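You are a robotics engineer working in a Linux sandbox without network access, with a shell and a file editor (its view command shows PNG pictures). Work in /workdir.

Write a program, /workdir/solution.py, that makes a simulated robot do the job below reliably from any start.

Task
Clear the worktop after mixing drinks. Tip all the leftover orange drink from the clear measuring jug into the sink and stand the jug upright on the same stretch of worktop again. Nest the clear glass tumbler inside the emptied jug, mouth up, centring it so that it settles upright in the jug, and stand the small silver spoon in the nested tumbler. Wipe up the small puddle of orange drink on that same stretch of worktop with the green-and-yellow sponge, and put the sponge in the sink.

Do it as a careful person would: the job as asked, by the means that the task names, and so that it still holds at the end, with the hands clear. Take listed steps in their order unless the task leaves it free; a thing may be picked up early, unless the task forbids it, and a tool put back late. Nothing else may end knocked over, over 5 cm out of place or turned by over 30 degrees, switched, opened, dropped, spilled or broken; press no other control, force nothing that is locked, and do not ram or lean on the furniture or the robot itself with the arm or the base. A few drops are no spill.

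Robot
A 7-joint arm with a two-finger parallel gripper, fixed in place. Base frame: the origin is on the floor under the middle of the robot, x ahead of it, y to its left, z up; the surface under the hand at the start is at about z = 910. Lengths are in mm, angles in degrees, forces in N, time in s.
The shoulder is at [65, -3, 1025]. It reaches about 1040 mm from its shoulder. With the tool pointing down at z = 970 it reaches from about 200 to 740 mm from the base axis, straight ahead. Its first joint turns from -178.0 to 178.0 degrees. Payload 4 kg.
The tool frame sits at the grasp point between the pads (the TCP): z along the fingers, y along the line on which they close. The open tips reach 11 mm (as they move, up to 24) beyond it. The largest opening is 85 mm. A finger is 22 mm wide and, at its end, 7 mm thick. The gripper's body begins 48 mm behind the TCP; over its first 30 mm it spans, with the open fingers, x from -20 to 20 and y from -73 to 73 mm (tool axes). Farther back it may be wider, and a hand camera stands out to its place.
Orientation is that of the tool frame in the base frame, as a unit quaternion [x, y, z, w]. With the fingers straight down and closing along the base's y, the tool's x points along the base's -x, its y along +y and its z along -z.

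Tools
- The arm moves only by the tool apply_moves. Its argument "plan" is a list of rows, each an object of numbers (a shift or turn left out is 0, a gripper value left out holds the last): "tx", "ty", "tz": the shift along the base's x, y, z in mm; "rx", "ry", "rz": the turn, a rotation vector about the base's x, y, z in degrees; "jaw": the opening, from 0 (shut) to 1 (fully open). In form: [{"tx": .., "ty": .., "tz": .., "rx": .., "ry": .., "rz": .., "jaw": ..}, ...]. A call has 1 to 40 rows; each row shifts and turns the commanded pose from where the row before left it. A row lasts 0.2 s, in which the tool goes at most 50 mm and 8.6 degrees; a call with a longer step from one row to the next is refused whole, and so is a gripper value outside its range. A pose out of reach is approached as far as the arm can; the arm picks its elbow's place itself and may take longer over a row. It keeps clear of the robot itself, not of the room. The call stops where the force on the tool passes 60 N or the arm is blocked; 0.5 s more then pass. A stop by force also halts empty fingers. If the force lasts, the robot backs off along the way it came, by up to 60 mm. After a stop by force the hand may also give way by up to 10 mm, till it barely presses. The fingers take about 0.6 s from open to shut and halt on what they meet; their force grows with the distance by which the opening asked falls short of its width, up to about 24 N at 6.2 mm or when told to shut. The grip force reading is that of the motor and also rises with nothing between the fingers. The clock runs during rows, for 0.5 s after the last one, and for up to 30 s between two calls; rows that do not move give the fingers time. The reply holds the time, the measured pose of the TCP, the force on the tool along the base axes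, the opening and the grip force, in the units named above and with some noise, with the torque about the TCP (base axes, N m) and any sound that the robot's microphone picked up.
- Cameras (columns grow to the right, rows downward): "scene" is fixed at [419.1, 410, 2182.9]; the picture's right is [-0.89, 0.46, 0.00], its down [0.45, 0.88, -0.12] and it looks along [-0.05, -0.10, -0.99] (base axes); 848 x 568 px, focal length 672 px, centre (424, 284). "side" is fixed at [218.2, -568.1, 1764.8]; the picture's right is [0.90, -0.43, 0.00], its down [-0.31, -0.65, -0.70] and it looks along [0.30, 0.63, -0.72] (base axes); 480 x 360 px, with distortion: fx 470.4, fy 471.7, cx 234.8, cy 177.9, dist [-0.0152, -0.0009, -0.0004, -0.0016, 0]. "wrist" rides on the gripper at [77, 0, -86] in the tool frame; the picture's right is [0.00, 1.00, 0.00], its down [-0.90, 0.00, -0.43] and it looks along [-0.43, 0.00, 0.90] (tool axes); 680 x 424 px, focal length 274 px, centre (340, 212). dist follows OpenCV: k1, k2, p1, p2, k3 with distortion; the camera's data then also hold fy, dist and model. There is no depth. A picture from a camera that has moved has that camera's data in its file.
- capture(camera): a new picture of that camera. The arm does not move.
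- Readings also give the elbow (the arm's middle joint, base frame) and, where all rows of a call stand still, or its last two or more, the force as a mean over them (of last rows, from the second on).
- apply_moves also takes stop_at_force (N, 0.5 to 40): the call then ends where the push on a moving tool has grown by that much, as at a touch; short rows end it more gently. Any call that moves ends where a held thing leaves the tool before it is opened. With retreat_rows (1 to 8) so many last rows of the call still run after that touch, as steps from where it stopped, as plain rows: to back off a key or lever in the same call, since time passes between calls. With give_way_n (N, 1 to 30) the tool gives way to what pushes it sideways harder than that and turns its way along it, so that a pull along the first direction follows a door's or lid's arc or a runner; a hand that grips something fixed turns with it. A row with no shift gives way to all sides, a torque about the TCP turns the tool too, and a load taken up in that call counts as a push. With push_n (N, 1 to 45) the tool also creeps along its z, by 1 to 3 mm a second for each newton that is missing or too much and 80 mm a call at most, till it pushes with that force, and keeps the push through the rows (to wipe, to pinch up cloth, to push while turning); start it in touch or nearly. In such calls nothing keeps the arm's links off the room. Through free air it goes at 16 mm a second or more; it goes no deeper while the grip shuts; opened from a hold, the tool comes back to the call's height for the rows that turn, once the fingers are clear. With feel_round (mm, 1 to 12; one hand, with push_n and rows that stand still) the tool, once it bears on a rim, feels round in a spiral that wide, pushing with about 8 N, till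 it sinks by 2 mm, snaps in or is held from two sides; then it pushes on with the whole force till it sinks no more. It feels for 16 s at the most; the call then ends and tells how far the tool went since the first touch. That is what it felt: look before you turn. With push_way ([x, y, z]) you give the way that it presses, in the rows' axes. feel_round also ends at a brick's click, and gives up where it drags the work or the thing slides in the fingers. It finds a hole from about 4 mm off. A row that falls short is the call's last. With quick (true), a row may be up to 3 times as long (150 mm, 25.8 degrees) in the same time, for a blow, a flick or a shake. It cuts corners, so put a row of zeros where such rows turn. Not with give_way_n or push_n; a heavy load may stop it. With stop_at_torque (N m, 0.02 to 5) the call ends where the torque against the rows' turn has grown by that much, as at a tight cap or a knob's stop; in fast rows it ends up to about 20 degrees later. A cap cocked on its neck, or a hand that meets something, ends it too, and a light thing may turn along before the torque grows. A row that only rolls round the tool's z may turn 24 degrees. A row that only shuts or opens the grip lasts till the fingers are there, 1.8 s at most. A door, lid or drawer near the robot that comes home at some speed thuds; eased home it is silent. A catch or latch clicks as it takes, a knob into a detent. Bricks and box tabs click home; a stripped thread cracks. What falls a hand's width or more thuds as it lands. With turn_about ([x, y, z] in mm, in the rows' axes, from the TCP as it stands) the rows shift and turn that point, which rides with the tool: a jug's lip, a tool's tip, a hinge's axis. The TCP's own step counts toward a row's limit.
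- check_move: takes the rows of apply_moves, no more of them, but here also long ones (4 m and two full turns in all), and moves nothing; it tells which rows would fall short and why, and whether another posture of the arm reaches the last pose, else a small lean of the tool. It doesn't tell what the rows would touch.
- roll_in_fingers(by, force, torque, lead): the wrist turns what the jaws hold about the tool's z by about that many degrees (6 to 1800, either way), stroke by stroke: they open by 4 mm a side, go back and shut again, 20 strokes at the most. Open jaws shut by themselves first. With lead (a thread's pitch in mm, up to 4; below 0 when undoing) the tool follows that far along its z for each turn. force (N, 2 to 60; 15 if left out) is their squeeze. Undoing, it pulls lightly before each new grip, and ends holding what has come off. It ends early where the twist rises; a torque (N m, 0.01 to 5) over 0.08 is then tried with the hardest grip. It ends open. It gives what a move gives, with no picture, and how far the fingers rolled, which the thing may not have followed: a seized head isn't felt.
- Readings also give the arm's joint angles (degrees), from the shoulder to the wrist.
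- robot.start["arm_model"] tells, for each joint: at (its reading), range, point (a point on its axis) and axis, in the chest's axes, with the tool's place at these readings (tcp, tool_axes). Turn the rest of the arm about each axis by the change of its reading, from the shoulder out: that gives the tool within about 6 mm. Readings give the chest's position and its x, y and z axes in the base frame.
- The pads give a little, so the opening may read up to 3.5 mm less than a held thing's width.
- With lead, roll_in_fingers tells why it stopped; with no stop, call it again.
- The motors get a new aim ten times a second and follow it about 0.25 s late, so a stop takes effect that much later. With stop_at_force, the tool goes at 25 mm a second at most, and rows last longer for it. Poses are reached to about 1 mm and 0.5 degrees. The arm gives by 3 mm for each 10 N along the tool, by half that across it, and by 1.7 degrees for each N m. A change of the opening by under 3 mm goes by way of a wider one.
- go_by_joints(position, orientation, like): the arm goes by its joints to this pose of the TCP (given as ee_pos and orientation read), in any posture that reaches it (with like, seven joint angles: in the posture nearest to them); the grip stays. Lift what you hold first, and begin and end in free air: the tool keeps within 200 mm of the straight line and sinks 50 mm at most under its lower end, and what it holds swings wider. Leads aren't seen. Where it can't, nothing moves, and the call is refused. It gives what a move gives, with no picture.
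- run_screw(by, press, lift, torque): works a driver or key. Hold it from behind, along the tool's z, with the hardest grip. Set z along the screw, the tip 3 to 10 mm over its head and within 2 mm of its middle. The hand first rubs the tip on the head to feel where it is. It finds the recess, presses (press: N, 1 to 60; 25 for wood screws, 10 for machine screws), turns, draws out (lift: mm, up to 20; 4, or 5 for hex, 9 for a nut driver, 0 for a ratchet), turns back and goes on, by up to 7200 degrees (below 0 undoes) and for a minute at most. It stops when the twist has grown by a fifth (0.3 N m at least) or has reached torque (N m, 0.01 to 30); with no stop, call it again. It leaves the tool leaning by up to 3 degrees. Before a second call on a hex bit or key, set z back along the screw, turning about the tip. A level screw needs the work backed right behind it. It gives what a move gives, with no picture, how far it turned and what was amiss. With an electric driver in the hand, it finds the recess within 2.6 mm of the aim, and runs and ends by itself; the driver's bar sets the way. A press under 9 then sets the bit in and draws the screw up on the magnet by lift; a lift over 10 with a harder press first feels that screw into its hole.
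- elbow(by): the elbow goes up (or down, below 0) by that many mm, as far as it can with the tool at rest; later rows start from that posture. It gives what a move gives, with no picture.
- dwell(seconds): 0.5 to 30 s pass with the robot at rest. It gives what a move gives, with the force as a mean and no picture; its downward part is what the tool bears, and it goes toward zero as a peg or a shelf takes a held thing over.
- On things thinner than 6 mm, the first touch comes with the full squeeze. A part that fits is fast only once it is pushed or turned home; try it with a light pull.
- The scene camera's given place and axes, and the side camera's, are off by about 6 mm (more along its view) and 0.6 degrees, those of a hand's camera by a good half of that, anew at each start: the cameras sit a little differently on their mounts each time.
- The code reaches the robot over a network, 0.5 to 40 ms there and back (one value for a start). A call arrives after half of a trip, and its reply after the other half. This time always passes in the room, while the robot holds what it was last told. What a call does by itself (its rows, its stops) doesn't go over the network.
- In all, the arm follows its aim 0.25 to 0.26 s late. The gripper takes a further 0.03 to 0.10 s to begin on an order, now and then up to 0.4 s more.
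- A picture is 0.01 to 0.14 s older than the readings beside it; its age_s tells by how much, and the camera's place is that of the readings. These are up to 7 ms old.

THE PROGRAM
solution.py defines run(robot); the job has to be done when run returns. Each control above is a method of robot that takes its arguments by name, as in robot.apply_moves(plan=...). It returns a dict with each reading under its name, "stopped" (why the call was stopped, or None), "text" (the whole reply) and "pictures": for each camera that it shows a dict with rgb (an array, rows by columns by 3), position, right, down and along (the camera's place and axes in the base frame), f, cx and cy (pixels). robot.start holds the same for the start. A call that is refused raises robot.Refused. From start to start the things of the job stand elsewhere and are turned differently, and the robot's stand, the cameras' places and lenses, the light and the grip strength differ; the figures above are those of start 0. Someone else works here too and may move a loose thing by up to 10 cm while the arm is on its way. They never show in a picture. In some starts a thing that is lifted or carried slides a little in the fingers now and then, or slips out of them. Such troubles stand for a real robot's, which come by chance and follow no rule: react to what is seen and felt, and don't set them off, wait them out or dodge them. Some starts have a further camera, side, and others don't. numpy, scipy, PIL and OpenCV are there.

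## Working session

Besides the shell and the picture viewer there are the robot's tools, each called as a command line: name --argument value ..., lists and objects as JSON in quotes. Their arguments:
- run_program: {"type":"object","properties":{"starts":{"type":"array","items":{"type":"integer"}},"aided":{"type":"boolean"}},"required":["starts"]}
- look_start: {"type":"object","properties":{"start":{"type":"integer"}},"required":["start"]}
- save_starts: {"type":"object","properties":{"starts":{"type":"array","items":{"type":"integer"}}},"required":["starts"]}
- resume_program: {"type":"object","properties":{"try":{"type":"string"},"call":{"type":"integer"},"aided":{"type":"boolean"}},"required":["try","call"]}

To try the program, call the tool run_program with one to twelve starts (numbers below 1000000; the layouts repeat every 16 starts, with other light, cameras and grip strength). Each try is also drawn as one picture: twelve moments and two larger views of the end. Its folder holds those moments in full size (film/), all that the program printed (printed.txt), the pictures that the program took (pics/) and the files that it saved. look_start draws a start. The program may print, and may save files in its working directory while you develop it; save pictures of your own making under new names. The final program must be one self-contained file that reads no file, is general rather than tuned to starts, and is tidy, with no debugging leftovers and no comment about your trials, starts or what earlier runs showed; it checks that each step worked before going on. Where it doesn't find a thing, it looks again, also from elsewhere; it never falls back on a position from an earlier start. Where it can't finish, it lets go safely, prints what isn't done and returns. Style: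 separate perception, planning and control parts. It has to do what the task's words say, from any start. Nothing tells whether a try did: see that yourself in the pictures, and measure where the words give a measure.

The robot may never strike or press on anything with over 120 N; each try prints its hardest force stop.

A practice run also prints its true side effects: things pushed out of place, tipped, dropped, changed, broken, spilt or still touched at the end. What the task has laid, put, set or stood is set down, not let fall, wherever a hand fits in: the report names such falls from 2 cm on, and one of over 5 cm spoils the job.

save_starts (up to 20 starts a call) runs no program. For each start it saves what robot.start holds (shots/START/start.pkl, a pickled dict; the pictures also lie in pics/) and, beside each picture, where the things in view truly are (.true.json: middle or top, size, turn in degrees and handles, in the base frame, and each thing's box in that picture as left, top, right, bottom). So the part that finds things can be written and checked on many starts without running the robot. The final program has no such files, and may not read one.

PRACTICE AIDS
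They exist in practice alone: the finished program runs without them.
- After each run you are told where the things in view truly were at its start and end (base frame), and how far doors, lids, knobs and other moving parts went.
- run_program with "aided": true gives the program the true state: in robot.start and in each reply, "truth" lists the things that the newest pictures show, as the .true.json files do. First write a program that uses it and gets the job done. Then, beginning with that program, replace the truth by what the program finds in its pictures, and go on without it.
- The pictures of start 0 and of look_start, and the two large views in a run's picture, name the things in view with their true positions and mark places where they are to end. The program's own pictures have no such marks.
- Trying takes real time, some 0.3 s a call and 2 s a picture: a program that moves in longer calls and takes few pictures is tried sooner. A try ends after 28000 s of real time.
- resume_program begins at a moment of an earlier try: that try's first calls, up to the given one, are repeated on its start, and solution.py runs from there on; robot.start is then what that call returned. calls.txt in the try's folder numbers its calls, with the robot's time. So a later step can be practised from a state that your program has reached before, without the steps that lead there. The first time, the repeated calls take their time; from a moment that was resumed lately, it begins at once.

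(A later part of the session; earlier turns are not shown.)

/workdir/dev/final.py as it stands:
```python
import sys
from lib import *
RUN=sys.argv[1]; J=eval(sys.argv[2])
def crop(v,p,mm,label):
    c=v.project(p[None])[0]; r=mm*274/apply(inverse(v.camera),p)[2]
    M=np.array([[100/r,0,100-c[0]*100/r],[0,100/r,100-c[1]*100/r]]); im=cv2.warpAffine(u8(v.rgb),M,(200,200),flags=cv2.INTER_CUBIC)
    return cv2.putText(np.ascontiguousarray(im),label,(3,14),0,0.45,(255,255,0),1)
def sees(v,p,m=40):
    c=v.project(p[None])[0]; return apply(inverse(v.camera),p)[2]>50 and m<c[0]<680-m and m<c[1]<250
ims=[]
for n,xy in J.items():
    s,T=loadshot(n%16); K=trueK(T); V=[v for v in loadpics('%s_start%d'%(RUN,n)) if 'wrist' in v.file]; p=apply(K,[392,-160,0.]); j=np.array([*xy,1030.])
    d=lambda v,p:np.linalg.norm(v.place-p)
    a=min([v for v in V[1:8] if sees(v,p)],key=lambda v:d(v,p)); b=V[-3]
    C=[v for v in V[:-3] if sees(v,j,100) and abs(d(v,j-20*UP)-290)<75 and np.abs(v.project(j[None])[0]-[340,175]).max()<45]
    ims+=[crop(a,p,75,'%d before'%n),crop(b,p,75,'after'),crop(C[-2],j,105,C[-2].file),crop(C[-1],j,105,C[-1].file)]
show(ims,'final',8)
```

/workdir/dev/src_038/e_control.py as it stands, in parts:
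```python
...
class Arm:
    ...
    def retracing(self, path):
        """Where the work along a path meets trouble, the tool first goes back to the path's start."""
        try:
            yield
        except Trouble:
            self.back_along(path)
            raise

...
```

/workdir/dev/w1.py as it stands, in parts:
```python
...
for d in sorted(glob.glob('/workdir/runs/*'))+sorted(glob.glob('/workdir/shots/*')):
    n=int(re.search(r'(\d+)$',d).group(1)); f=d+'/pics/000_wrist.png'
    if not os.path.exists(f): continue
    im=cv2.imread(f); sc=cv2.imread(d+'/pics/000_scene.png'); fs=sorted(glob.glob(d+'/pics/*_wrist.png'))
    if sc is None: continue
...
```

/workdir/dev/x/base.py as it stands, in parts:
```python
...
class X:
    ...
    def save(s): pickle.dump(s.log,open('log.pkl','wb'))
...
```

View /workdir/view/s263.png

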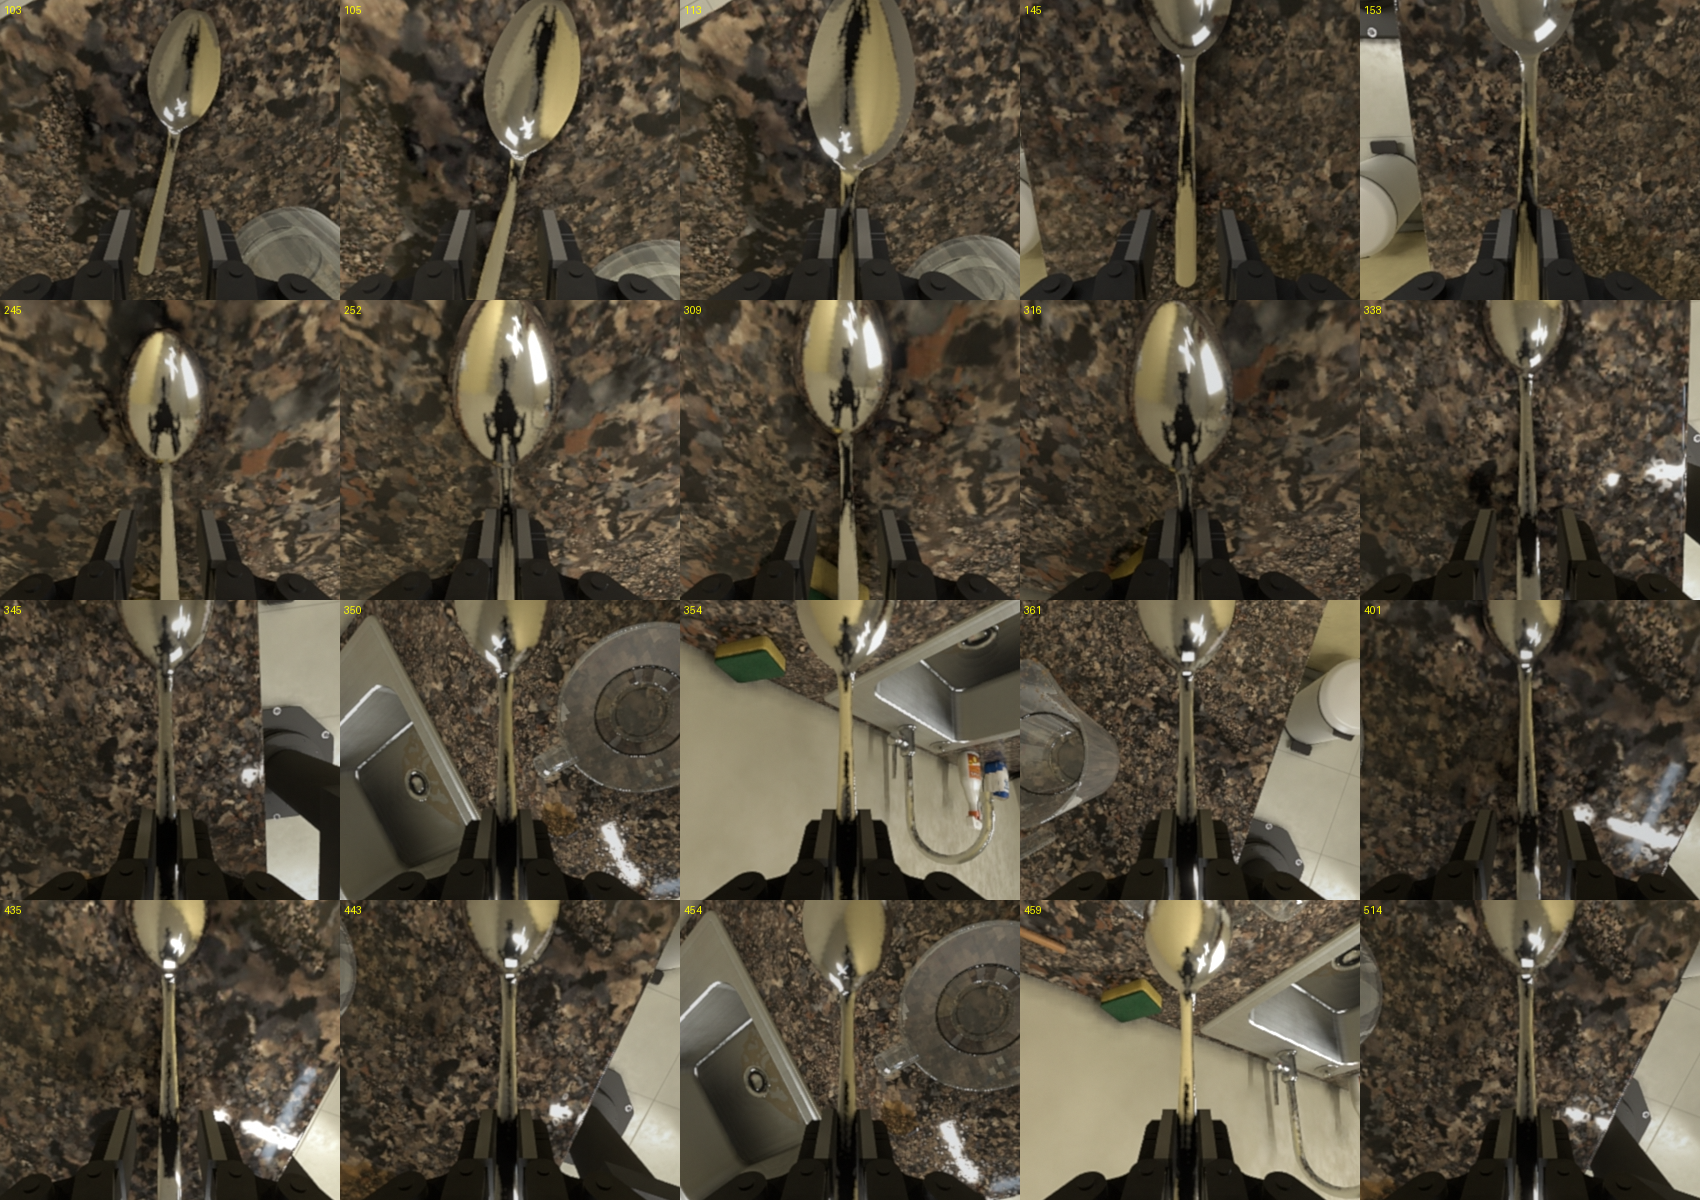

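```bash
cd /workdir && ls -d runs/*/ | wc -l; for d in runs/0[1-3]*; do cat $d/printed.txt 2>/dev/null | grep -E "^Trouble" | sort -u; done | sort | uniq -c | sort -rn | head -40; echo; grep -lE "Not done|undone \['" runs/*/printed.txt | while read f; do echo "$f: $(grep -E '^Trouble' $f | uniq | head -4 | sed 's/Trouble: //' | tr '\n' ';' | cut -c1-170)"; done
```

```text
162
     13 Trouble: the spoon slipped out of the fingers
      8 Trouble: the spoon is not where it was
      7 Trouble: nothing within reach
      6 Trouble: the tumbler has moved
      5 Trouble: the jug has moved
      4 Trouble: the spoon is not to be seen
      4 Trouble: the spoon does not go into the tumbler
      4 Trouble: the jug slipped out of the fingers
      4 Trouble: the jug is not where it was
      4 Trouble: the jug is not to be seen
      2 Trouble: the tumbler slipped out of the fingers
      2 Trouble: the nested is not to be seen
      2 Trouble: the hand cannot get at the sponge
      2 Trouble: the fingers missed the spoon
      2 Trouble: stopped in row 1: the held thing left the tool; the commanded pose is now the measured one
      1 Trouble: the tumbler is not where it was
      1 Trouble: the tumbler is not to be seen in the jug
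      1 Trouble: the tumbler does not go into the jug
      1 Trouble: the spoon has moved
      1 Trouble: the sponge slipped out of the fingers
      1 Trouble: the sponge is not to be seen in the sink
      1 Trouble: the held thing left the tool; the commanded pose is now the measured one
      1 Trouble: the hand touched something on its way to the spoon
      1 Trouble: the hand cannot get at the tumbler
      1 Trouble: the hand cannot get at the jug
      1 Trouble: something has come into the hand's way
      1 Trouble: no clear route
      1 Trouble: it found no way there; nothing moved

runs/009_start33/printed.txt: the puddle is not to be seen;
runs/014_start47/printed.txt: no clear route;
runs/015_start52/printed.txt: nothing within reach;
runs/015_start53/printed.txt: the hand cannot get at the jug;nothing within reach;
runs/016_start53/printed.txt: the jug is not where it was;the jug is not to be seen;
runs/016_start65/printed.txt: the hand touched something on its way to the spoon;the nested is not to be seen;
runs/020_start206/printed.txt: the jug is not where it was;the jug is not to be seen;the hand cannot get at the sponge;
runs/034_start244/printed.txt: the jug is not to be seen;the hand cannot get at the sponge;
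runs/034_start250/printed.txt: the jug slipped out of the fingers;the jug is not to be seen;the sponge slipped out of the fingers;the sponge is not to be seen in the sink;
```

```bash
cd /workdir && for f in $(grep -l "spoon slipped" runs/*/dev.txt); do echo "== $f"; grep -B8 "spoon slipped" $f | grep -E "^[0-9]+ " | grep -vE "snap" | awk '{print}' | sed -E 's/ q \[[^]]*\]//; s/stand_spoon\///g; s/take_for_jug\///' | cut -c1-150 | tail -4; done 2>/dev/null | head -70; grep -l "spoon slipped" runs/*/printed.txt | tr '\n' ' '
```

```text
== runs/018_start79/dev.txt
119 take/pick_up/close_on/set_fingers/rest 263.9 [319.1, -486.1, 935.8] F [0.1, 0.1, 2.2] w 11.3 43.7 
120 take/pick_up/go 264.8 [319.7, -485.4, 949.8] F [0.8, 0.7, -0.5] w 11.3 44.1 
121 take/pick_up/go 266.5 [309.8, -466.7, 1005.6] F [-0.3, 0.6, -1.2] w 11.3 43.4 
123 stand_jug/move_jug/pick_up/set_fingers 271.0 [309.9, -466.7, 1005.7] F [0.4, 0.3, -0.8] w 33.5 0.0 
== runs/018_start80/dev.txt
100 take/pick_up/close_on/set_fingers/rest 223.4 [493.1, -3.4, 935.8] F [0.7, 0.1, 3.3] w 11.3 23.6 
101 take/pick_up/go 224.4 [492.1, -3.0, 950.1] F [0.6, -1.0, -1.1] w 11.3 23.9 
102 take/pick_up/go 226.1 [471.7, -3.0, 1004.3] F [0.3, 0.9, 1.2] w 11.3 23.6 
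104 stand_jug/move_jug/pick_up/set_fingers 230.4 [471.8, -3.0, 1004.3] F [-0.9, 0.8, 0.5] w 34.0 0.0 
== runs/018_start81/dev.txt
104 take/pick_up/close_on/set_fingers/rest 227.4 [666.5, 37.7, 935.8] F [0.4, 0.6, 2.1] w 11.3 36.5 
105 take/pick_up/go 228.3 [665.4, 37.1, 950.0] F [0.0, -0.3, -0.6] w 11.3 37.2 
106 take/pick_up/go 230.0 [645.6, 35.9, 1005.6] F [-0.5, 0.1, -0.2] w 11.3 36.7 
108 stand_jug/move_jug/pick_up/set_fingers 233.8 [645.1, 35.6, 1005.8] F [-0.1, 0.5, 0.3] w 33.1 0.2 
== runs/018_start82/dev.txt
101 take/pick_up/close_on/set_fingers/rest 228.3 [609.8, -62.3, 935.8] F [-0.2, 0.8, 2.2] w 10.9 41.8 
102 take/pick_up/go 229.2 [610.3, -62.1, 950.0] F [-0.1, -1.2, -0.9] w 10.9 41.9 
103 take/pick_up/go 230.9 [589.5, -58.1, 1005.9] F [0.0, -0.3, -0.7] w 10.9 41.8 
105 stand_jug/move_jug/pick_up/set_fingers 235.4 [589.5, -58.1, 1006.0] F [0.3, -0.4, 0.0] w 34.3 0.0 
== runs/018_start83/dev.txt
98 take/pick_up/close_on/set_fingers/rest 221.5 [398.3, -643.6, 936.5] F [0.6, 0.3, 2.3] w 11.3 44.9 
99 take/pick_up/go 222.4 [398.7, -645.0, 950.7] F [-0.4, 0.8, -0.4] w 11.3 44.9 
100 take/pick_up/go 224.2 [390.1, -625.3, 1005.8] F [-0.4, -0.3, -0.5] w 11.3 44.6 
102 stand_jug/move_jug/pick_up/set_fingers 228.2 [390.1, -625.4, 1005.6] F [0.6, 0.2, 0.4] w 34.1 0.2 
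== runs/018_start84/dev.txt
155 take/pick_up/close_on/set_fingers/rest 350.0 [289.8, -231.6, 935.9] F [0.2, -0.4, 1.8] w 11.2 39.5 
156 take/pick_up/go 350.9 [289.2, -230.9, 949.7] F [0.9, -1.0, 0.3] w 11.2 40.1 
157 take/pick_up/go 352.6 [274.8, -216.2, 1005.6] F [0.1, -1.0, -0.1] w 11.2 39.8 
159 stand_jug/move_jug/pick_up/set_fingers 356.8 [275.0, -216.3, 1005.5] F [0.4, 0.6, 0.6] w 34.2 0.0 
== runs/019_start87/dev.txt
243 take/pick_up/close_on/set_fingers 548.2 [509.5, -71.0, 935.8] F [1.3, 0.5, 1.9] w 11.5 23.4 
244 take/pick_up/close_on/set_fingers/rest 549.2 [509.5, -71.1, 935.8] F [0.6, 1.5, 2.3] w 11.5 23.7 
245 take/pick_up/go 550.5 [509.4, -71.3, 949.4] F [0.3, -0.4, -0.6] w 11.5 24.0 
246 take/pick_up/go 552.4 [490.0, -68.8, 1004.2] F [0.7, 0.0, -0.4] w 0.0 19.2 stopped in row 6: the held thing left the tool; the commanded pose is 
== runs/019_start90/dev.txt
111 take/pick_up/close_on/set_fingers 262.0 [765.7, -148.3, 938.6] F [-0.2, 0.5, 1.8] w 3.3 28.4 
112 take/pick_up/close_on/set_fingers/rest 263.1 [765.6, -148.3, 938.6] F [0.3, -0.3, 1.0] w 3.3 28.5 
113 take/pick_up/go 264.0 [764.5, -147.7, 951.2] F [-0.5, 0.2, 0.2] w 3.3 28.9 
114 take/pick_up/go 266.1 [744.6, -141.6, 1007.8] F [0.6, 0.2, 0.1] w 0.0 27.0 stopped in row 6: the held thing left the tool; the commanded pose is 
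== runs/033_start236/dev.txt
84 take/pick_up/lower/feel 231.2 [484.1, -434.4, 934.9] F [-0.2, 0.2, 0.7] w 30.7 0.1 stopped in row 11: the force on the tool changed by as much as w
85 take/pick_up/close_on/set_fingers 232.3 [484.1, -434.7, 935.8] F [-0.2, 0.1, 2.4] w 11.2 43.0 
86 take/pick_up/close_on/set_fingers/rest 233.3 [484.1, -434.7, 935.8] F [0.8, 0.4, 2.3] w 11.2 43.2 
87 take/pick_up/go 234.2 [482.6, -435.5, 950.8] F [-0.6, -0.4, 0.0] w 11.2 0.4 
runs/018_start79/printed.txt runs/018_start80/printed.txt runs/018_start81/printed.txt runs/018_start82/printed.txt runs/018_start83/printed.txt runs/018_start84/printed.txt runs/019_start87/printed.txt runs/019_start90/printed.txt runs/020_start203/printed.txt runs/020_start205/printed.txt runs/029_start212/printed.txt runs/033_start236/printed.txt runs/038_start263/printed.txt 
```

run_program --starts '[272,273,274,275,276,277,278,279,280,281,282,283]'

```text
start 272: the program ran to its end; ended at 365 s after 150 calls; force stops 0; side effects: none; picture: runs/039_start272/film.png
truly, at the start (base frame, mm): sponge middle [521.0, 322.0, 926.0]; sink bowl inside top [242.0, 596.0, 740.0], turned -45.0 degrees; measuring jug middle [771.0, 85.0, 982.0], turned -110.0 degrees; sink bowl middle [243.0, 597.0, 752.0], turned -45.0 degrees; right sink unit worktop top [697.0, 135.0, 910.0], turned -45.0 degrees; tumbler middle [582.0, 115.0, 956.0], turned 133.0 degrees; spoon middle [520.0, -39.0, 919.0], turned -50.0 degrees
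truly, at the end (base frame, mm): sponge middle [294.0, 493.0, 756.0]; sink bowl inside top [242.0, 596.0, 740.0], turned -45.0 degrees; measuring jug middle [653.0, -42.0, 982.0], turned -94.0 degrees; sink bowl middle [243.0, 597.0, 752.0], turned -45.0 degrees; right sink unit worktop top [697.0, 135.0, 910.0], turned -45.0 degrees; tumbler middle [655.0, -27.0, 960.0], turned 129.0 degrees; spoon middle [675.0, -23.0, 1007.0], turned -165.0 degrees; tap spout middle [353.0, 707.0, 1182.0], turned to 0.0 degrees (shut 0.0, open 60.0); tap lever middle [451.0, 720.0, 982.0], turned to -0.0 degrees (shut 0.0, open 40.0); plug middle [270.0, 892.0, 926.0], turned -45.0 degrees
truly, parts that move: sink unit cupboard drawer slides from 0 (shut) to 475 (open) mm: 0 at the start, 0 to 0 on the way, 0 at the end; tap spout turns from 0 (shut) to 60 (open) degrees: 0 at the start, 0 to 0 on the way, 0 at the end; tap lever turns from 0 (shut) to 40 (open) degrees: -0 at the start, -0 to -0 on the way, -0 at the end
The job is done.

start 273: the program ran to its end; ended at 371 s after 156 calls; force stops 0; side effects: none; picture: runs/039_start273/film.png
truly, at the start (base frame, mm): sponge middle [670.0, 450.0, 926.0]; sink bowl inside top [243.0, 667.0, 740.0], turned -45.0 degrees; measuring jug middle [773.0, 265.0, 982.0], turned -45.0 degrees; sink bowl middle [244.0, 668.0, 752.0], turned -45.0 degrees; tumbler middle [646.0, 214.0, 956.0], turned 125.0 degrees; spoon middle [688.0, 77.0, 919.0], turned 61.0 degrees
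truly, at the end (base frame, mm): sponge middle [294.0, 563.0, 756.0]; sink bowl inside top [243.0, 667.0, 740.0], turned -45.0 degrees; measuring jug middle [529.0, 101.0, 982.0], turned -74.0 degrees; sink bowl middle [244.0, 668.0, 752.0], turned -45.0 degrees; right sink unit worktop top [697.0, 205.0, 910.0], turned -45.0 degrees; tumbler middle [524.0, 116.0, 960.0], turned 117.0 degrees; spoon middle [539.0, 101.0, 1006.0], turned 133.0 degrees; tap spout middle [354.0, 778.0, 1182.0], turned to 0.0 degrees (shut 0.0, open 60.0); tap lever middle [451.0, 791.0, 982.0], turned to -0.0 degrees (shut 0.0, open 40.0); plug middle [270.0, 963.0, 926.0], turned -45.0 degrees
truly, parts that move: tap spout turns from 0 (shut) to 60 (open) degrees: 0 at the start, 0 to 0 on the way, 0 at the end; sink unit cupboard drawer slides from 0 (shut) to 475 (open) mm: 0 at the start, 0 to 0 on the way, 0 at the end; tap lever turns from 0 (shut) to 40 (open) degrees: -0 at the start, -0 to -0 on the way, -0 at the end; right sink unit sink cupboard door turns from 0 (shut) to 94 (open) degrees: 0 at the start, 0 to 0 on the way, 0 at the end
The job is done.

start 274: the program ran to its end; ended at 659 s after 270 calls; force stops 0; side effects: none; picture: runs/039_start274/film.png
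truly, at the start (base frame, mm): sponge middle [616.0, 421.0, 926.0]; sink bowl inside top [207.0, 631.0, 740.0], turned -45.0 degrees; measuring jug middle [682.0, 110.0, 982.0], turned 17.0 degrees; sink bowl middle [208.0, 633.0, 752.0], turned -45.0 degrees; right sink unit worktop top [661.0, 170.0, 910.0], turned -45.0 degrees; tumbler middle [549.0, 222.0, 956.0], turned 170.0 degrees; spoon middle [569.0, -64.0, 919.0], turned -177.0 degrees
truly, at the end (base frame, mm): sponge middle [261.0, 529.0, 756.0]; sink bowl inside top [207.0, 631.0, 740.0], turned -45.0 degrees; measuring jug middle [508.0, 70.0, 982.0], turned 127.0 degrees; sink bowl middle [208.0, 633.0, 752.0], turned -45.0 degrees; right sink unit worktop top [661.0, 170.0, 910.0], turned -45.0 degrees; tumbler middle [517.0, 56.0, 960.0], turned 165.0 degrees; spoon middle [519.0, 77.0, 1006.0], turned -92.0 degrees; tap spout middle [318.0, 743.0, 1182.0], turned to 0.0 degrees (shut 0.0, open 60.0); tap lever middle [415.0, 756.0, 982.0], turned to -0.0 degrees (shut 0.0, open 40.0); plug middle [235.0, 928.0, 926.0], turned -45.0 degrees
truly, parts that move: sink unit cupboard drawer slides from 0 (shut) to 475 (open) mm: 0 at the start, 0 to 0 on the way, 0 at the end; tap spout turns from 0 (shut) to 60 (open) degrees: 0 at the start, 0 to 0 on the way, 0 at the end; tap lever turns from 0 (shut) to 40 (open) degrees: -0 at the start, -0 to -0 on the way, -0 at the end; right sink unit sink cupboard door turns from 0 (shut) to 94 (open) degrees: 0 at the start, 0 to 0 on the way, 0 at the end
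Trouble: the jug has moved
Trouble: the jug has moved
Trouble: the spoon slipped out of the fingers
The job is done.

start 275: the program ran to its end; ended at 356 s after 147 calls; force stops 0; side effects: none; picture: runs/039_start275/film.png
truly, at the start (base frame, mm): sponge middle [653.0, -104.0, 926.0]; sink bowl inside top [543.0, 250.0, 740.0], turned -90.0 degrees; measuring jug middle [556.0, -403.0, 982.0], turned -1.0 degrees; sink bowl middle [544.0, 250.0, 752.0], turned -90.0 degrees; right sink unit worktop top [538.0, -397.0, 910.0], turned -90.0 degrees; tumbler middle [429.0, -264.0, 956.0], turned -161.0 degrees; spoon middle [431.0, -682.0, 919.0], turned -51.0 degrees
truly, at the end (base frame, mm): sponge middle [505.0, 139.0, 756.0]; sink bowl inside top [543.0, 250.0, 740.0], turned -90.0 degrees; measuring jug middle [371.0, -458.0, 982.0], turned 2.0 degrees; sink bowl middle [544.0, 250.0, 752.0], turned -90.0 degrees; right sink unit worktop top [538.0, -397.0, 910.0], turned -90.0 degrees; tumbler middle [354.0, -458.0, 960.0], turned -160.0 degrees; spoon middle [375.0, -454.0, 1006.0], turned -166.0 degrees; tap spout middle [700.0, 250.0, 1182.0], turned to 0.0 degrees (shut 0.0, open 60.0); tap lever middle [778.0, 190.0, 982.0], turned to -0.0 degrees (shut 0.0, open 40.0); plug middle [772.0, 440.0, 926.0], turned -90.0 degrees
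truly, parts that move: sink unit cupboard drawer slides from 0 (shut) to 475 (open) mm: 0 at the start, 0 to 0 on the way, 0 at the end; tap spout turns from 0 (shut) to 60 (open) degrees: 0 at the start, 0 to 0 on the way, 0 at the end; tap lever turns from 0 (shut) to 40 (open) degrees: -0 at the start, -0 to -0 on the way, -0 at the end; right sink unit sink cupboard door turns from 0 (shut) to 94 (open) degrees: 0 at the start, 0 to 0 on the way, 0 at the end
The job is done.

start 276: the program ran to its end; ended at 540 s after 230 calls; force stops 0; side effects: none; picture: runs/039_start276/film.png
truly, at the start (base frame, mm): sponge middle [399.0, -347.0, 926.0]; sink bowl inside top [543.0, 200.0, 740.0], turned -90.0 degrees; measuring jug middle [606.0, -542.0, 982.0], turned 9.0 degrees; sink bowl middle [544.0, 200.0, 752.0], turned -90.0 degrees; right sink unit worktop top [538.0, -447.0, 910.0], turned -90.0 degrees; tumbler middle [620.0, -344.0, 956.0], turned 129.0 degrees; spoon middle [391.0, -611.0, 919.0], turned 82.0 degrees; tap spout middle [700.0, 200.0, 1182.0], turned to 0.0 degrees (shut 0.0, open 60.0)
truly, at the end (base frame, mm): sponge middle [503.0, 90.0, 756.0]; sink bowl inside top [543.0, 200.0, 740.0], turned -90.0 degrees; measuring jug middle [591.0, -133.0, 982.0], turned 40.0 degrees; sink bowl middle [544.0, 200.0, 752.0], turned -90.0 degrees; right sink unit worktop top [538.0, -447.0, 910.0], turned -90.0 degrees; tumbler middle [578.0, -145.0, 960.0], turned 128.0 degrees; spoon middle [589.0, -126.0, 1006.0], turned -120.0 degrees; tap spout middle [700.0, 200.0, 1182.0], turned to 0.0 degrees (shut 0.0, open 60.0); tap lever middle [778.0, 140.0, 982.0], turned to -0.0 degrees (shut 0.0, open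 40.0); plug middle [772.0, 390.0, 926.0], turned -90.0 degrees
truly, parts that move: tap spout turns from 0 (shut) to 60 (open) degrees: 0 at the start, 0 to 0 on the way, 0 at the end; sink unit cupboard drawer slides from 0 (shut) to 475 (open) mm: 0 at the start, 0 to 0 on the way, 0 at the end; tap lever turns from 0 (shut) to 40 (open) degrees: -0 at the start, -0 to -0 on the way, -0 at the end; right sink unit sink cupboard door turns from 0 (shut) to 94 (open) degrees: 0 at the start, 0 to 0 on the way, 0 at the end
Trouble: the tumbler slipped out of the fingers
The job is done.

start 277: the program ran to its end; ended at 443 s after 187 calls; force stops 0; side effects: none; picture: runs/039_start277/film.png
truly, at the start (base frame, mm): sponge middle [565.0, -242.0, 926.0]; sink bowl inside top [593.0, 200.0, 740.0], turned -90.0 degrees; measuring jug middle [599.0, -503.0, 982.0], turned -1.0 degrees; sink bowl middle [594.0, 200.0, 752.0], turned -90.0 degrees; right sink unit worktop top [588.0, -447.0, 910.0], turned -90.0 degrees; tumbler middle [634.0, -364.0, 956.0], turned -170.0 degrees; spoon middle [397.0, -599.0, 919.0], turned 155.0 degrees; tap spout middle [750.0, 200.0, 1182.0], turned to 0.0 degrees (shut 0.0, open 60.0)
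truly, at the end (base frame, mm): sponge middle [555.0, 90.0, 756.0]; sink bowl inside top [593.0, 200.0, 740.0], turned -90.0 degrees; measuring jug middle [442.0, -384.0, 982.0], turned 14.0 degrees; sink bowl middle [594.0, 200.0, 752.0], turned -90.0 degrees; right sink unit worktop top [588.0, -447.0, 910.0], turned -90.0 degrees; tumbler middle [426.0, -387.0, 960.0], turned -179.0 degrees; spoon middle [447.0, -392.0, 1006.0], turned 166.0 degrees; tap spout middle [750.0, 200.0, 1182.0], turned to 0.0 degrees (shut 0.0, open 60.0); tap lever middle [828.0, 140.0, 982.0], turned to -0.0 degrees (shut 0.0, open 40.0); plug middle [822.0, 390.0, 926.0], turned -90.0 degrees
truly, parts that move: tap spout turns from 0 (shut) to 60 (open) degrees: 0 at the start, 0 to 0 on the way, 0 at the end; sink unit cupboard drawer slides from 0 (shut) to 475 (open) mm: 0 at the start, 0 to 0 on the way, 0 at the end; tap lever turns from 0 (shut) to 40 (open) degrees: -0 at the start, -0 to -0 on the way, -0 at the end
The job is done.

start 278: the program ran to its end; ended at 394 s after 172 calls; force stops 0; side effects: none; picture: runs/039_start278/film.png
truly, at the start (base frame, mm): sponge middle [815.0, 455.0, 926.0]; sink bowl inside top [278.0, 632.0, 740.0], turned -45.0 degrees; measuring jug middle [758.0, 152.0, 982.0], turned 90.0 degrees; sink bowl middle [279.0, 633.0, 752.0], turned -45.0 degrees; right sink unit worktop top [732.0, 170.0, 910.0], turned -45.0 degrees; tumbler middle [595.0, 471.0, 956.0], turned 2.0 degrees; spoon middle [486.0, 101.0, 919.0], turned -153.0 degrees
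truly, at the end (base frame, mm): sponge middle [331.0, 527.0, 756.0]; sink bowl inside top [278.0, 632.0, 740.0], turned -45.0 degrees; measuring jug middle [633.0, 2.0, 982.0], turned 91.0 degrees; sink bowl middle [279.0, 633.0, 752.0], turned -45.0 degrees; right sink unit worktop top [732.0, 170.0, 910.0], turned -45.0 degrees; tumbler middle [631.0, -22.0, 960.0], turned -3.0 degrees; spoon middle [639.0, 0.0, 1004.0], turned -106.0 degrees; tap spout middle [389.0, 743.0, 1182.0], turned to 0.0 degrees (shut 0.0, open 60.0); tap lever middle [486.0, 756.0, 982.0], turned to -0.0 degrees (shut 0.0, open 40.0); plug middle [305.0, 928.0, 926.0], turned -45.0 degrees
truly, parts that move: tap spout turns from 0 (shut) to 60 (open) degrees: 0 at the start, 0 to 0 on the way, 0 at the end; sink unit cupboard drawer slides from 0 (shut) to 475 (open) mm: 0 at the start, 0 to 0 on the way, 0 at the end; tap lever turns from 0 (shut) to 40 (open) degrees: -0 at the start, -0 to -0 on the way, -0 at the end
The job is done.

start 279: the program ran to its end; ended at 496 s after 208 calls; force stops 0; side effects: none; picture: runs/039_start279/film.png
truly, at the start (base frame, mm): sponge middle [895.0, -196.0, 926.0]; sink bowl inside top [643.0, 250.0, 740.0], turned -90.0 degrees; measuring jug middle [706.0, -402.0, 982.0], turned 104.0 degrees; sink bowl middle [644.0, 250.0, 752.0], turned -90.0 degrees; right sink unit worktop top [638.0, -397.0, 910.0], turned -90.0 degrees; tumbler middle [645.0, -175.0, 956.0], turned 166.0 degrees; spoon middle [444.0, -352.0, 919.0], turned 145.0 degrees
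truly, at the end (base frame, mm): sponge middle [642.0, 140.0, 756.0]; sink bowl inside top [643.0, 250.0, 740.0], turned -90.0 degrees; measuring jug middle [560.0, -282.0, 982.0], turned 95.0 degrees; sink bowl middle [644.0, 250.0, 752.0], turned -90.0 degrees; right sink unit worktop top [638.0, -397.0, 910.0], turned -90.0 degrees; tumbler middle [558.0, -297.0, 960.0], turned 156.0 degrees; spoon middle [574.0, -282.0, 1006.0], turned -131.0 degrees; tap spout middle [800.0, 250.0, 1182.0], turned to 0.0 degrees (shut 0.0, open 60.0); tap lever middle [878.0, 190.0, 982.0], turned to -0.0 degrees (shut 0.0, open 40.0); plug middle [872.0, 440.0, 926.0], turned -90.0 degrees
truly, parts that move: sink unit cupboard drawer slides from 0 (shut) to 475 (open) mm: 0 at the start, 0 to 0 on the way, 0 at the end; tap spout turns from 0 (shut) to 60 (open) degrees: 0 at the start, 0 to 0 on the way, 0 at the end; tap lever turns from 0 (shut) to 40 (open) degrees: -0 at the start, -0 to -0 on the way, -0 at the end
The job is done.

start 280: the program ran to its end; ended at 473 s after 202 calls; force stops 0; side effects: none; picture: runs/039_start280/film.png
truly, at the start (base frame, mm): sponge middle [630.0, 216.0, 926.0]; sink bowl inside top [313.0, 596.0, 740.0], turned -45.0 degrees; measuring jug middle [794.0, 157.0, 982.0], turned -60.0 degrees; sink bowl middle [314.0, 597.0, 752.0], turned -45.0 degrees; right sink unit worktop top [768.0, 135.0, 910.0], turned -45.0 degrees; tumbler middle [778.0, 452.0, 956.0], turned -156.0 degrees; spoon middle [745.0, -204.0, 919.0], turned -84.0 degrees
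truly, at the end (base frame, mm): sponge middle [363.0, 494.0, 756.0]; sink bowl inside top [313.0, 596.0, 740.0], turned -45.0 degrees; measuring jug middle [582.0, 43.0, 982.0], turned -39.0 degrees; sink bowl middle [314.0, 597.0, 752.0], turned -45.0 degrees; right sink unit worktop top [768.0, 135.0, 910.0], turned -45.0 degrees; tumbler middle [570.0, 53.0, 960.0], turned -153.0 degrees; spoon middle [582.0, 35.0, 1006.0], turned 118.0 degrees; tap spout middle [424.0, 707.0, 1182.0], turned to 0.0 degrees (shut 0.0, open 60.0); tap lever middle [521.0, 720.0, 982.0], turned to -0.0 degrees (shut 0.0, open 40.0); plug middle [341.0, 892.0, 926.0], turned -45.0 degrees
truly, parts that move: sink unit cupboard drawer slides from 0 (shut) to 475 (open) mm: 0 at the start, 0 to 0 on the way, 0 at the end; tap spout turns from 0 (shut) to 60 (open) degrees: 0 at the start, 0 to 0 on the way, 0 at the end; tap lever turns from 0 (shut) to 40 (open) degrees: -0 at the start, -0 to -0 on the way, -0 at the end
The job is done.

start 281: the program ran to its end; ended at 424 s after 178 calls; force stops 0; side effects: none; picture: runs/039_start281/film.png
truly, at the start (base frame, mm): sponge middle [542.0, 350.0, 926.0]; sink bowl inside top [242.0, 596.0, 740.0], turned -45.0 degrees; measuring jug middle [779.0, 152.0, 982.0], turned -82.0 degrees; sink bowl middle [243.0, 597.0, 752.0], turned -45.0 degrees; right sink unit worktop top [697.0, 135.0, 910.0], turned -45.0 degrees; tumbler middle [718.0, 352.0, 956.0], turned -52.0 degrees; spoon middle [597.0, 34.0, 919.0], turned -115.0 degrees
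truly, at the end (base frame, mm): sponge middle [294.0, 494.0, 756.0]; sink bowl inside top [242.0, 596.0, 740.0], turned -45.0 degrees; measuring jug middle [664.0, -122.0, 982.0], turned -73.0 degrees; sink bowl middle [243.0, 597.0, 752.0], turned -45.0 degrees; right sink unit worktop top [697.0, 135.0, 910.0], turned -45.0 degrees; tumbler middle [658.0, -108.0, 960.0], turned -41.0 degrees; spoon middle [676.0, -118.0, 1006.0], turned 149.0 degrees; tap spout middle [353.0, 707.0, 1182.0], turned to 0.0 degrees (shut 0.0, open 60.0); tap lever middle [451.0, 720.0, 982.0], turned to -0.0 degrees (shut 0.0, open 40.0); plug middle [270.0, 892.0, 926.0], turned -45.0 degrees
truly, parts that move: sink unit cupboard drawer slides from 0 (shut) to 475 (open) mm: 0 at the start, 0 to 0 on the way, 0 at the end; tap spout turns from 0 (shut) to 60 (open) degrees: 0 at the start, 0 to 0 on the way, 0 at the end; tap lever turns from 0 (shut) to 40 (open) degrees: -0 at the start, -0 to -0 on the way, -0 at the end; right sink unit sink cupboard door turns from 0 (shut) to 94 (open) degrees: 0 at the start, 0 to 0 on the way, 0 at the end
The job is done.

start 282: the program ran to its end; ended at 677 s after 269 calls; force stops 0; side effects: none; picture: runs/039_start282/film.png
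truly, at the start (base frame, mm): sponge middle [663.0, 288.0, 926.0]; sink bowl inside top [278.0, 561.0, 740.0], turned -45.0 degrees; measuring jug middle [795.0, 145.0, 982.0], turned -45.0 degrees; sink bowl middle [279.0, 562.0, 752.0], turned -45.0 degrees; right sink unit worktop top [732.0, 99.0, 910.0], turned -45.0 degrees; tumbler middle [660.0, 74.0, 956.0], turned 69.0 degrees; spoon middle [824.0, -204.0, 919.0], turned -82.0 degrees
truly, at the end (base frame, mm): sponge middle [330.0, 458.0, 756.0]; sink bowl inside top [278.0, 561.0, 740.0], turned -45.0 degrees; measuring jug middle [553.0, -23.0, 982.0], turned 118.0 degrees; sink bowl middle [279.0, 562.0, 752.0], turned -45.0 degrees; right sink unit worktop top [732.0, 99.0, 910.0], turned -45.0 degrees; tumbler middle [561.0, -37.0, 960.0], turned 60.0 degrees; spoon middle [578.0, -24.0, 1008.0], turned -161.0 degrees; tap spout middle [389.0, 672.0, 1182.0], turned to 0.0 degrees (shut 0.0, open 60.0); tap lever middle [486.0, 685.0, 982.0], turned to -0.0 degrees (shut 0.0, open 40.0); plug middle [305.0, 857.0, 926.0], turned -45.0 degrees
truly, parts that move: sink unit cupboard drawer slides from 0 (shut) to 475 (open) mm: 0 at the start, 0 to 0 on the way, 0 at the end; tap spout turns from 0 (shut) to 60 (open) degrees: 0 at the start, 0 to 0 on the way, 0 at the end; tap lever turns from 0 (shut) to 40 (open) degrees: -0 at the start, -0 to -0 on the way, -0 at the end
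Trouble: no clear way
Trouble: the jug does not come to stand
The job is done.

start 283: the program ran to its end; ended at 384 s after 159 calls; force stops 0; side effects: none; picture: runs/039_start283/film.png
truly, at the start (base frame, mm): sponge middle [696.0, -236.0, 926.0]; sink bowl inside top [543.0, 200.0, 740.0], turned -90.0 degrees; measuring jug middle [594.0, -472.0, 982.0], turned 92.0 degrees; sink bowl middle [545.0, 200.0, 752.0], turned -90.0 degrees; right sink unit worktop top [538.0, -448.0, 910.0], turned -90.0 degrees; tumbler middle [521.0, -234.0, 956.0], turned -126.0 degrees; spoon middle [365.0, -533.0, 919.0], turned -172.0 degrees; tap spout middle [700.0, 200.0, 1182.0], turned to 0.0 degrees (shut 0.0, open 60.0)
truly, at the end (base frame, mm): sponge middle [508.0, 91.0, 756.0]; sink bowl inside top [543.0, 200.0, 740.0], turned -90.0 degrees; measuring jug middle [375.0, -385.0, 982.0], turned 6.0 degrees; sink bowl middle [545.0, 200.0, 752.0], turned -90.0 degrees; right sink unit worktop top [538.0, -448.0, 910.0], turned -90.0 degrees; tumbler middle [359.0, -388.0, 960.0], turned -118.0 degrees; spoon middle [377.0, -377.0, 1006.0], turned -150.0 degrees; tap spout middle [700.0, 200.0, 1182.0], turned to 0.0 degrees (shut 0.0, open 60.0); tap lever middle [778.0, 140.0, 982.0], turned to -0.0 degrees (shut 0.0, open 40.0); plug middle [772.0, 390.0, 926.0], turned -90.0 degrees
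truly, parts that move: tap spout turns from 0 (shut) to 60 (open) degrees: 0 at the start, 0 to 0 on the way, 0 at the end; sink unit cupboard drawer slides from 0 (shut) to 475 (open) mm: 0 at the start, 0 to 0 on the way, 0 at the end; tap lever turns from 0 (shut) to 40 (open) degrees: -0 at the start, -0 to -0 on the way, -0 at the end; spray bottle trigger turns from 0 (shut) to 20 (open) degrees: -0 at the start, -0 to -0 on the way, -0 at the end; right sink unit sink cupboard door turns from 0 (shut) to 94 (open) degrees: 0 at the start, 0 to 0 on the way, 0 at the end
The job is done.
```

```bash
cd /workdir/dev && sed -i 's/b=V\[-3\]/b=min(V[-3:-1],key=lambda v:np.abs(v.project(p[None])[0]-[340,150]).dot([1,2]))/' final.py && python3 final.py 039 "{272:(655,-27),273:(524,116),274:(517,56),275:(354,-458),276:(578,-145),277:(426,-387),278:(631,-22),279:(558,-297),280:(570,53),281:(658,-108),282:(561,-37),283:(359,-388)}"; cd ..; sed -n 22,110p runs/039_start282/calls.txt | awk '{printf "%s:%s:%s ", $1,$2, substr($4,1,2)}'; echo; ls runs/039_start282/pics | grep png | sed 's/_wrist.png//; s/_scene.png/S/' | tr '\n' ' '
```

```text
22:65.5:ap 23:66.5:dw 24:69.8:go 25:69.8:ca 26:72.7:ap 27:72.7:ca 28:74.9:ap 29:76.0:ap 30:77.0:dw 31:78.2:ap 32:80.9:ap 33:81.0:ca 34:90.1:ap 35:90.2:ca 36:98.5:ap 37:98.5:ca 38:102.3:ap 39:104.5:ap 40:105.4:ap 41:106.5:dw 42:108.6:ap 43:108.6:ca 44:111.1:ap 45:112.2:ap 46:113.3:dw 47:115.7:go 48:115.8:ca 49:119.0:go 50:119.1:ca 51:123.0:go 52:126.3:go 53:127.6:go 54:127.7:ca 55:130.4:go 56:130.4:ca 57:132.6:go 58:132.7:ca 59:136.3:go 60:136.3:ca 61:139.1:go 62:141.6:go 63:141.7:ca 64:141.7:ca 65:172.8:ap 66:173.9:dw 67:175.8:go 68:178.6:go 69:181.3:go 70:183.0:go 71:183.0:ca 72:185.9:ap 73:185.9:ca 74:188.0:ap 75:189.0:ap 76:190.0:dw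 77:191.1:ap 78:192.7:ap 79:192.7:ca 80:200.2:ap 81:200.3:ca 82:206.1:ap 83:211.8:ap 84:215.3:dw 85:221.1:ap 86:221.1:ca 87:234.2:ap 88:235.5:ap 89:235.6:ca 90:241.2:ap 91:242.3:ap 92:243.9:ap 93:243.9:ca 94:254.1:ap 95:254.1:ca 96:263.5:ap 97:264.6:ap 98:267.5:ap 99:267.6:ca 100:276.4:ap 101:276.4:ca 102:285.5:ap 103:286.6:ap 104:289.5:ap 105:289.6:ca 106:304.1:ap 107:305.9:ap 108:305.9:ca 109:316.8:ap 110:316.9:ca 
000S 000_side.png 000 001S 008 010 014 017 019 023 025 026S 031 034 041 044 047 054 060 063 068 070 072 075 078 079S 088 090 097 099 106 110 114 117 122 124 129 133 135 138 144 153 155 157 159 162 165 168 169S 175 177 184 187 189 195 200 202 204 210 213 219 226 228 235 239 245 254 257 261 267 269 275 277 287 290 292 304 
```

View /workdir/view/final.png

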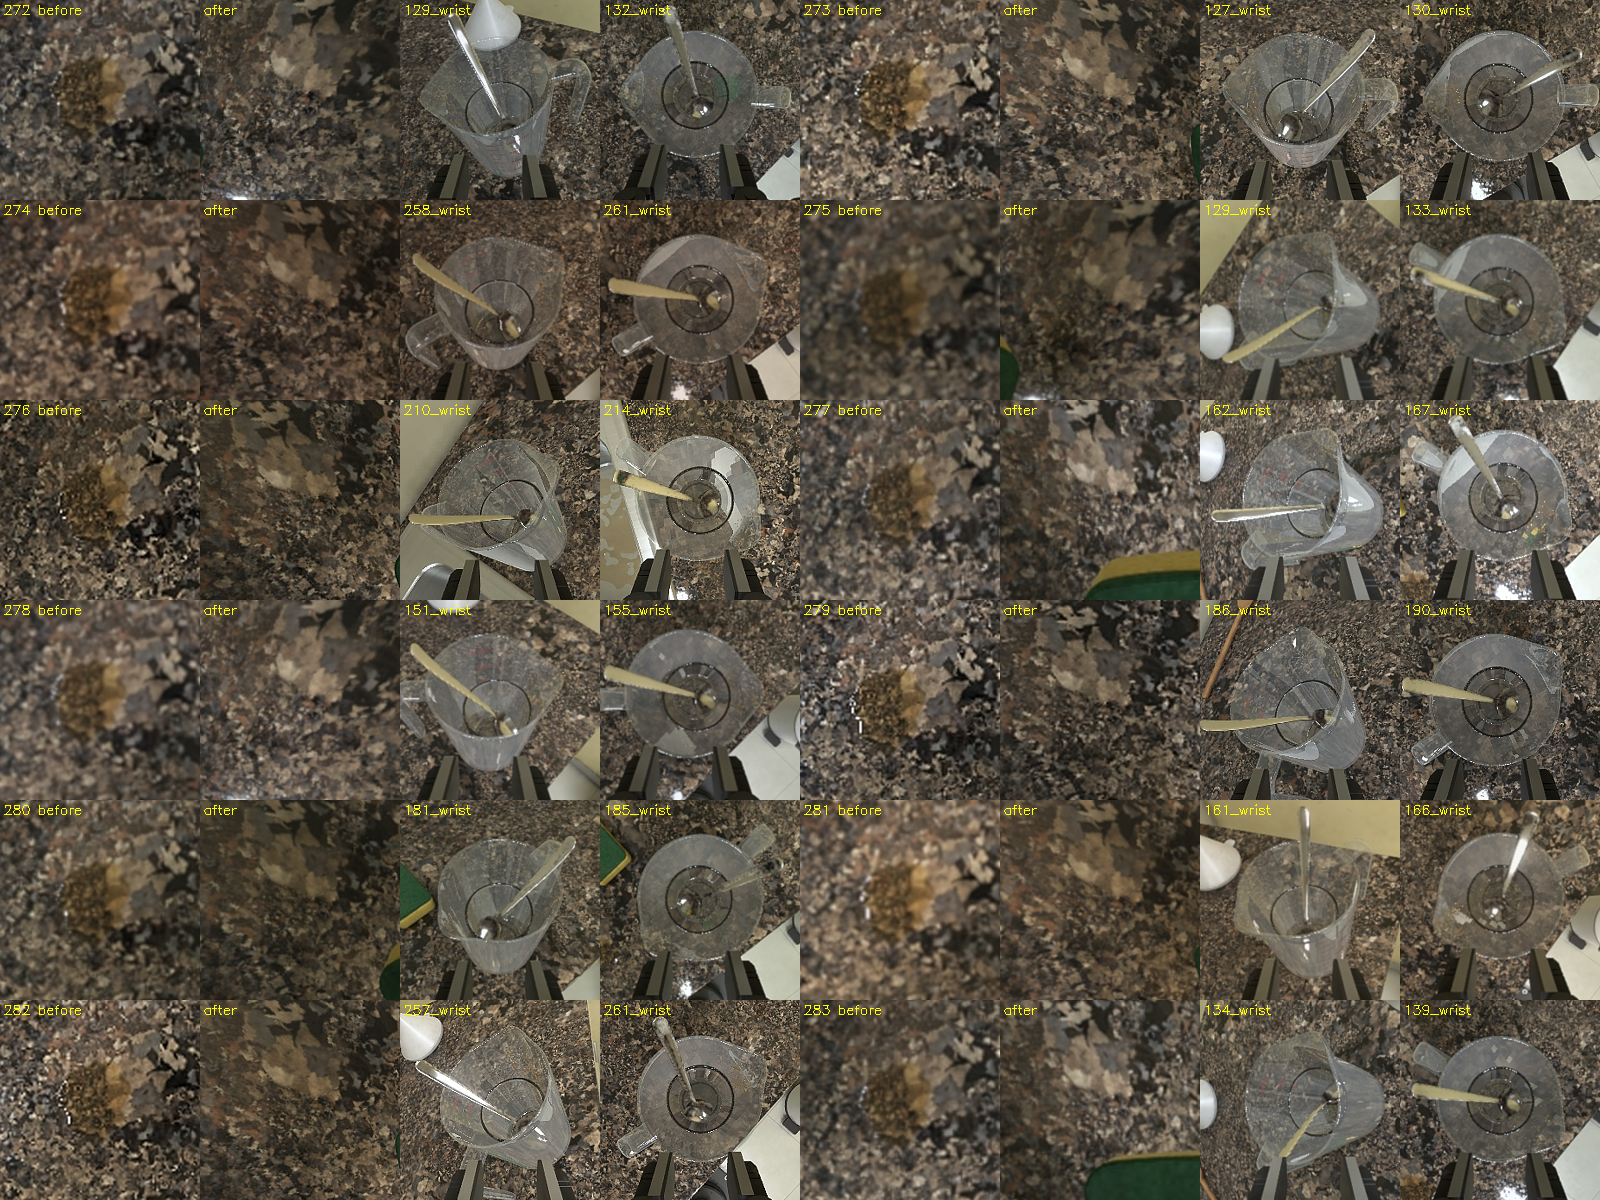

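```bash
cd /workdir && python3 - <<'E'
from PIL import Image, ImageDraw
fs=['034','041','044','047','054','090','097','099','106','110','114','117','122','124','129','133']
W=Image.new('RGB',(425*4,265*4))
for i,f in enumerate(fs):
    im=Image.open('runs/039_start282/pics/%s_wrist.png'%f).convert('RGB').resize((425,265)); ImageDraw.Draw(im).text((4,4),f,fill=(255,255,0))
    W.paste(im,((i%4)*425,(i//4)*265))
W.save('view/s282.png')
E
grep -E "^(4[7-9]|5[0-9]|6[0-4]) " runs/037_start250/dev.txt | sed 's/empty_jug\///; s/pick_up\///g' | cut -c1-170; echo; grep -E "^(2[6-9]|3[0-6]) |HELD" runs/034_start250/dev.txt | sed 's/empty_jug\///; s/pick_up\///g' | cut -c1-170 | head -16
```

```text
47 take/aimed/snap wrist
48 take/feel 118.2 [789.9, 93.5, 1045.7] F [-0.4, -0.2, -0.4] w 34.0 0.0 q [3, 40, -1, 55, -10, 56, 14] 
49 take/close_on/set_fingers 119.1 [789.9, 93.6, 1046.1] F [-0.4, 0.2, 0.4] w 6.1 31.2 q [3, 40, -1, 55, -10, 56, 14] 
50 take/close_on/set_fingers/rest 120.1 [789.9, 93.4, 1046.1] F [0.0, 0.6, 0.7] w 6.1 30.6 q [3, 40, -1, 55, -10, 56, 14] 
51 take/go 121.2 [789.7, 93.2, 1066.3] F [-0.5, -0.3, -2.7] w 5.5 30.7 q [3, 40, 0, 52, -10, 59, 13] 
52 take/go 123.9 [789.2, 93.6, 1170.9] F [0.6, -0.2, -2.6] w 4.6 29.5 q [4, 44, 1, 26, -9, 81, 9] 
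53 take/snap wrist
54 go 132.9 [379.9, 447.2, 1172.4] F [0.7, 0.5, -2.3] w 4.3 29.8 q [46, 15, -12, 72, 6, 68, -15] 
55 snap wrist
56 go 140.5 [331.5, 459.5, 1135.1] F [-0.3, -0.3, -2.0] w 4.3 29.8 q [84, 20, -9, 102, 77, 73, -73] 
57 go 146.2 [226.0, 486.0, 1124.4] F [0.8, -0.1, -1.1] w 4.6 29.6 q [116, 54, 18, 108, 92, 103, -91] 
58 rest 149.7 [226.0, 486.0, 1124.5] F [-0.1, 0.0, -1.4] w 4.6 29.7 q [116, 54, 18, 108, 92, 103, -91] 
59 go 155.9 [380.1, 447.2, 1174.4] F [0.5, 0.4, -2.0] w 4.6 28.9 q [51, 14, -6, 72, 4, 68, -14] 
60 snap wrist
61 stand_jug/stand_jug/move_jug/put/go 167.5 [565.2, -116.0, 1183.6] F [0.3, -0.3, -1.6] w 4.2 28.6 q [0, 17, 28, 65, -18, 85, 18] 
62 stand_jug/stand_jug/move_jug/put/snap wrist
63 stand_jug/stand_jug/move_jug/put/lower/feel 177.8 [565.8, -115.7, 1069.4] F [-0.5, 0.0, -1.5] w 4.2 29.0 q [1, 18, 26, 85, -19, 65, 22] 
64 stand_jug/stand_jug/move_jug/put/lower/feel 180.0 [566.1, -116.4, 1055.7] F [-0.5, 0.0, 0.5] w 4.2 27.9 q [1, 18, 26, 87, -20, 62, 23] stopped in row 9: the force on t

26 take/feel 78.5 [790.7, 97.6, 1063.7] F [0.3, -1.5, -0.5] w 34.3 0.0 q [4, 40, 0, 52, -10, 58, 13] 
27 take/aimed/snap wrist
28 take/feel 80.9 [794.8, 99.0, 1045.8] F [0.1, 0.1, -0.2] w 34.3 0.1 q [4, 41, 0, 54, -10, 56, 14] 
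29 take/close_on/set_fingers 81.8 [794.7, 99.2, 1045.8] F [-0.8, -0.9, 1.0] w 6.1 31.5 q [4, 41, 0, 54, -10, 56, 14] 
30 take/close_on/set_fingers/rest 82.8 [794.7, 99.1, 1045.8] F [0.3, 1.5, 0.0] w 6.1 30.9 q [4, 41, 0, 54, -10, 56, 14] 
31 take/go 83.9 [794.7, 99.2, 1065.6] F [0.3, 0.4, -3.2] w 6.1 30.8 q [4, 41, 0, 50, -10, 60, 13] 
32 take/go 86.6 [794.6, 98.7, 1171.0] F [-0.7, -0.5, -3.7] w 3.7 27.9 q [4, 45, 1, 22, -10, 83, 9] 
33 take/snap wrist
   HELD jug true centre in tool [-43.9 -19.9  95.4] thought [-23.5 -40.7  62.9] tilt 15 w 3.7
34 go 97.8 [379.0, 448.9, 1171.0] F [-0.7, -0.3, -2.0] w 3.7 28.3 q [44, 12, -14, 78, 7, 61, -16] 
35 snap wrist
   HELD jug true centre in tool [-43.1 -20.3  95.7] thought [-23.5 -40.7  62.9] tilt 14 w 3.7
36 go 104.4 [338.1, 459.0, 1130.9] F [0.9, -0.5, -3.0] w 3.1 27.2 q [81, 19, -12, 107, 83, 71, -78] 
   HELD sponge true centre in tool [ 0.6 -0.1 23.4] thought [ 0.8  0.  17.6] tilt None w 45.1
   HELD sponge true centre in tool [ 0.5 -0.3 23.3] thought [ 0.8  0.  17.6] tilt None w 45.4
   HELD sponge true centre in tool [ 0.9 -0.4 24.2] thought [ 0.8  0.  17.6] tilt None w 45.4
```

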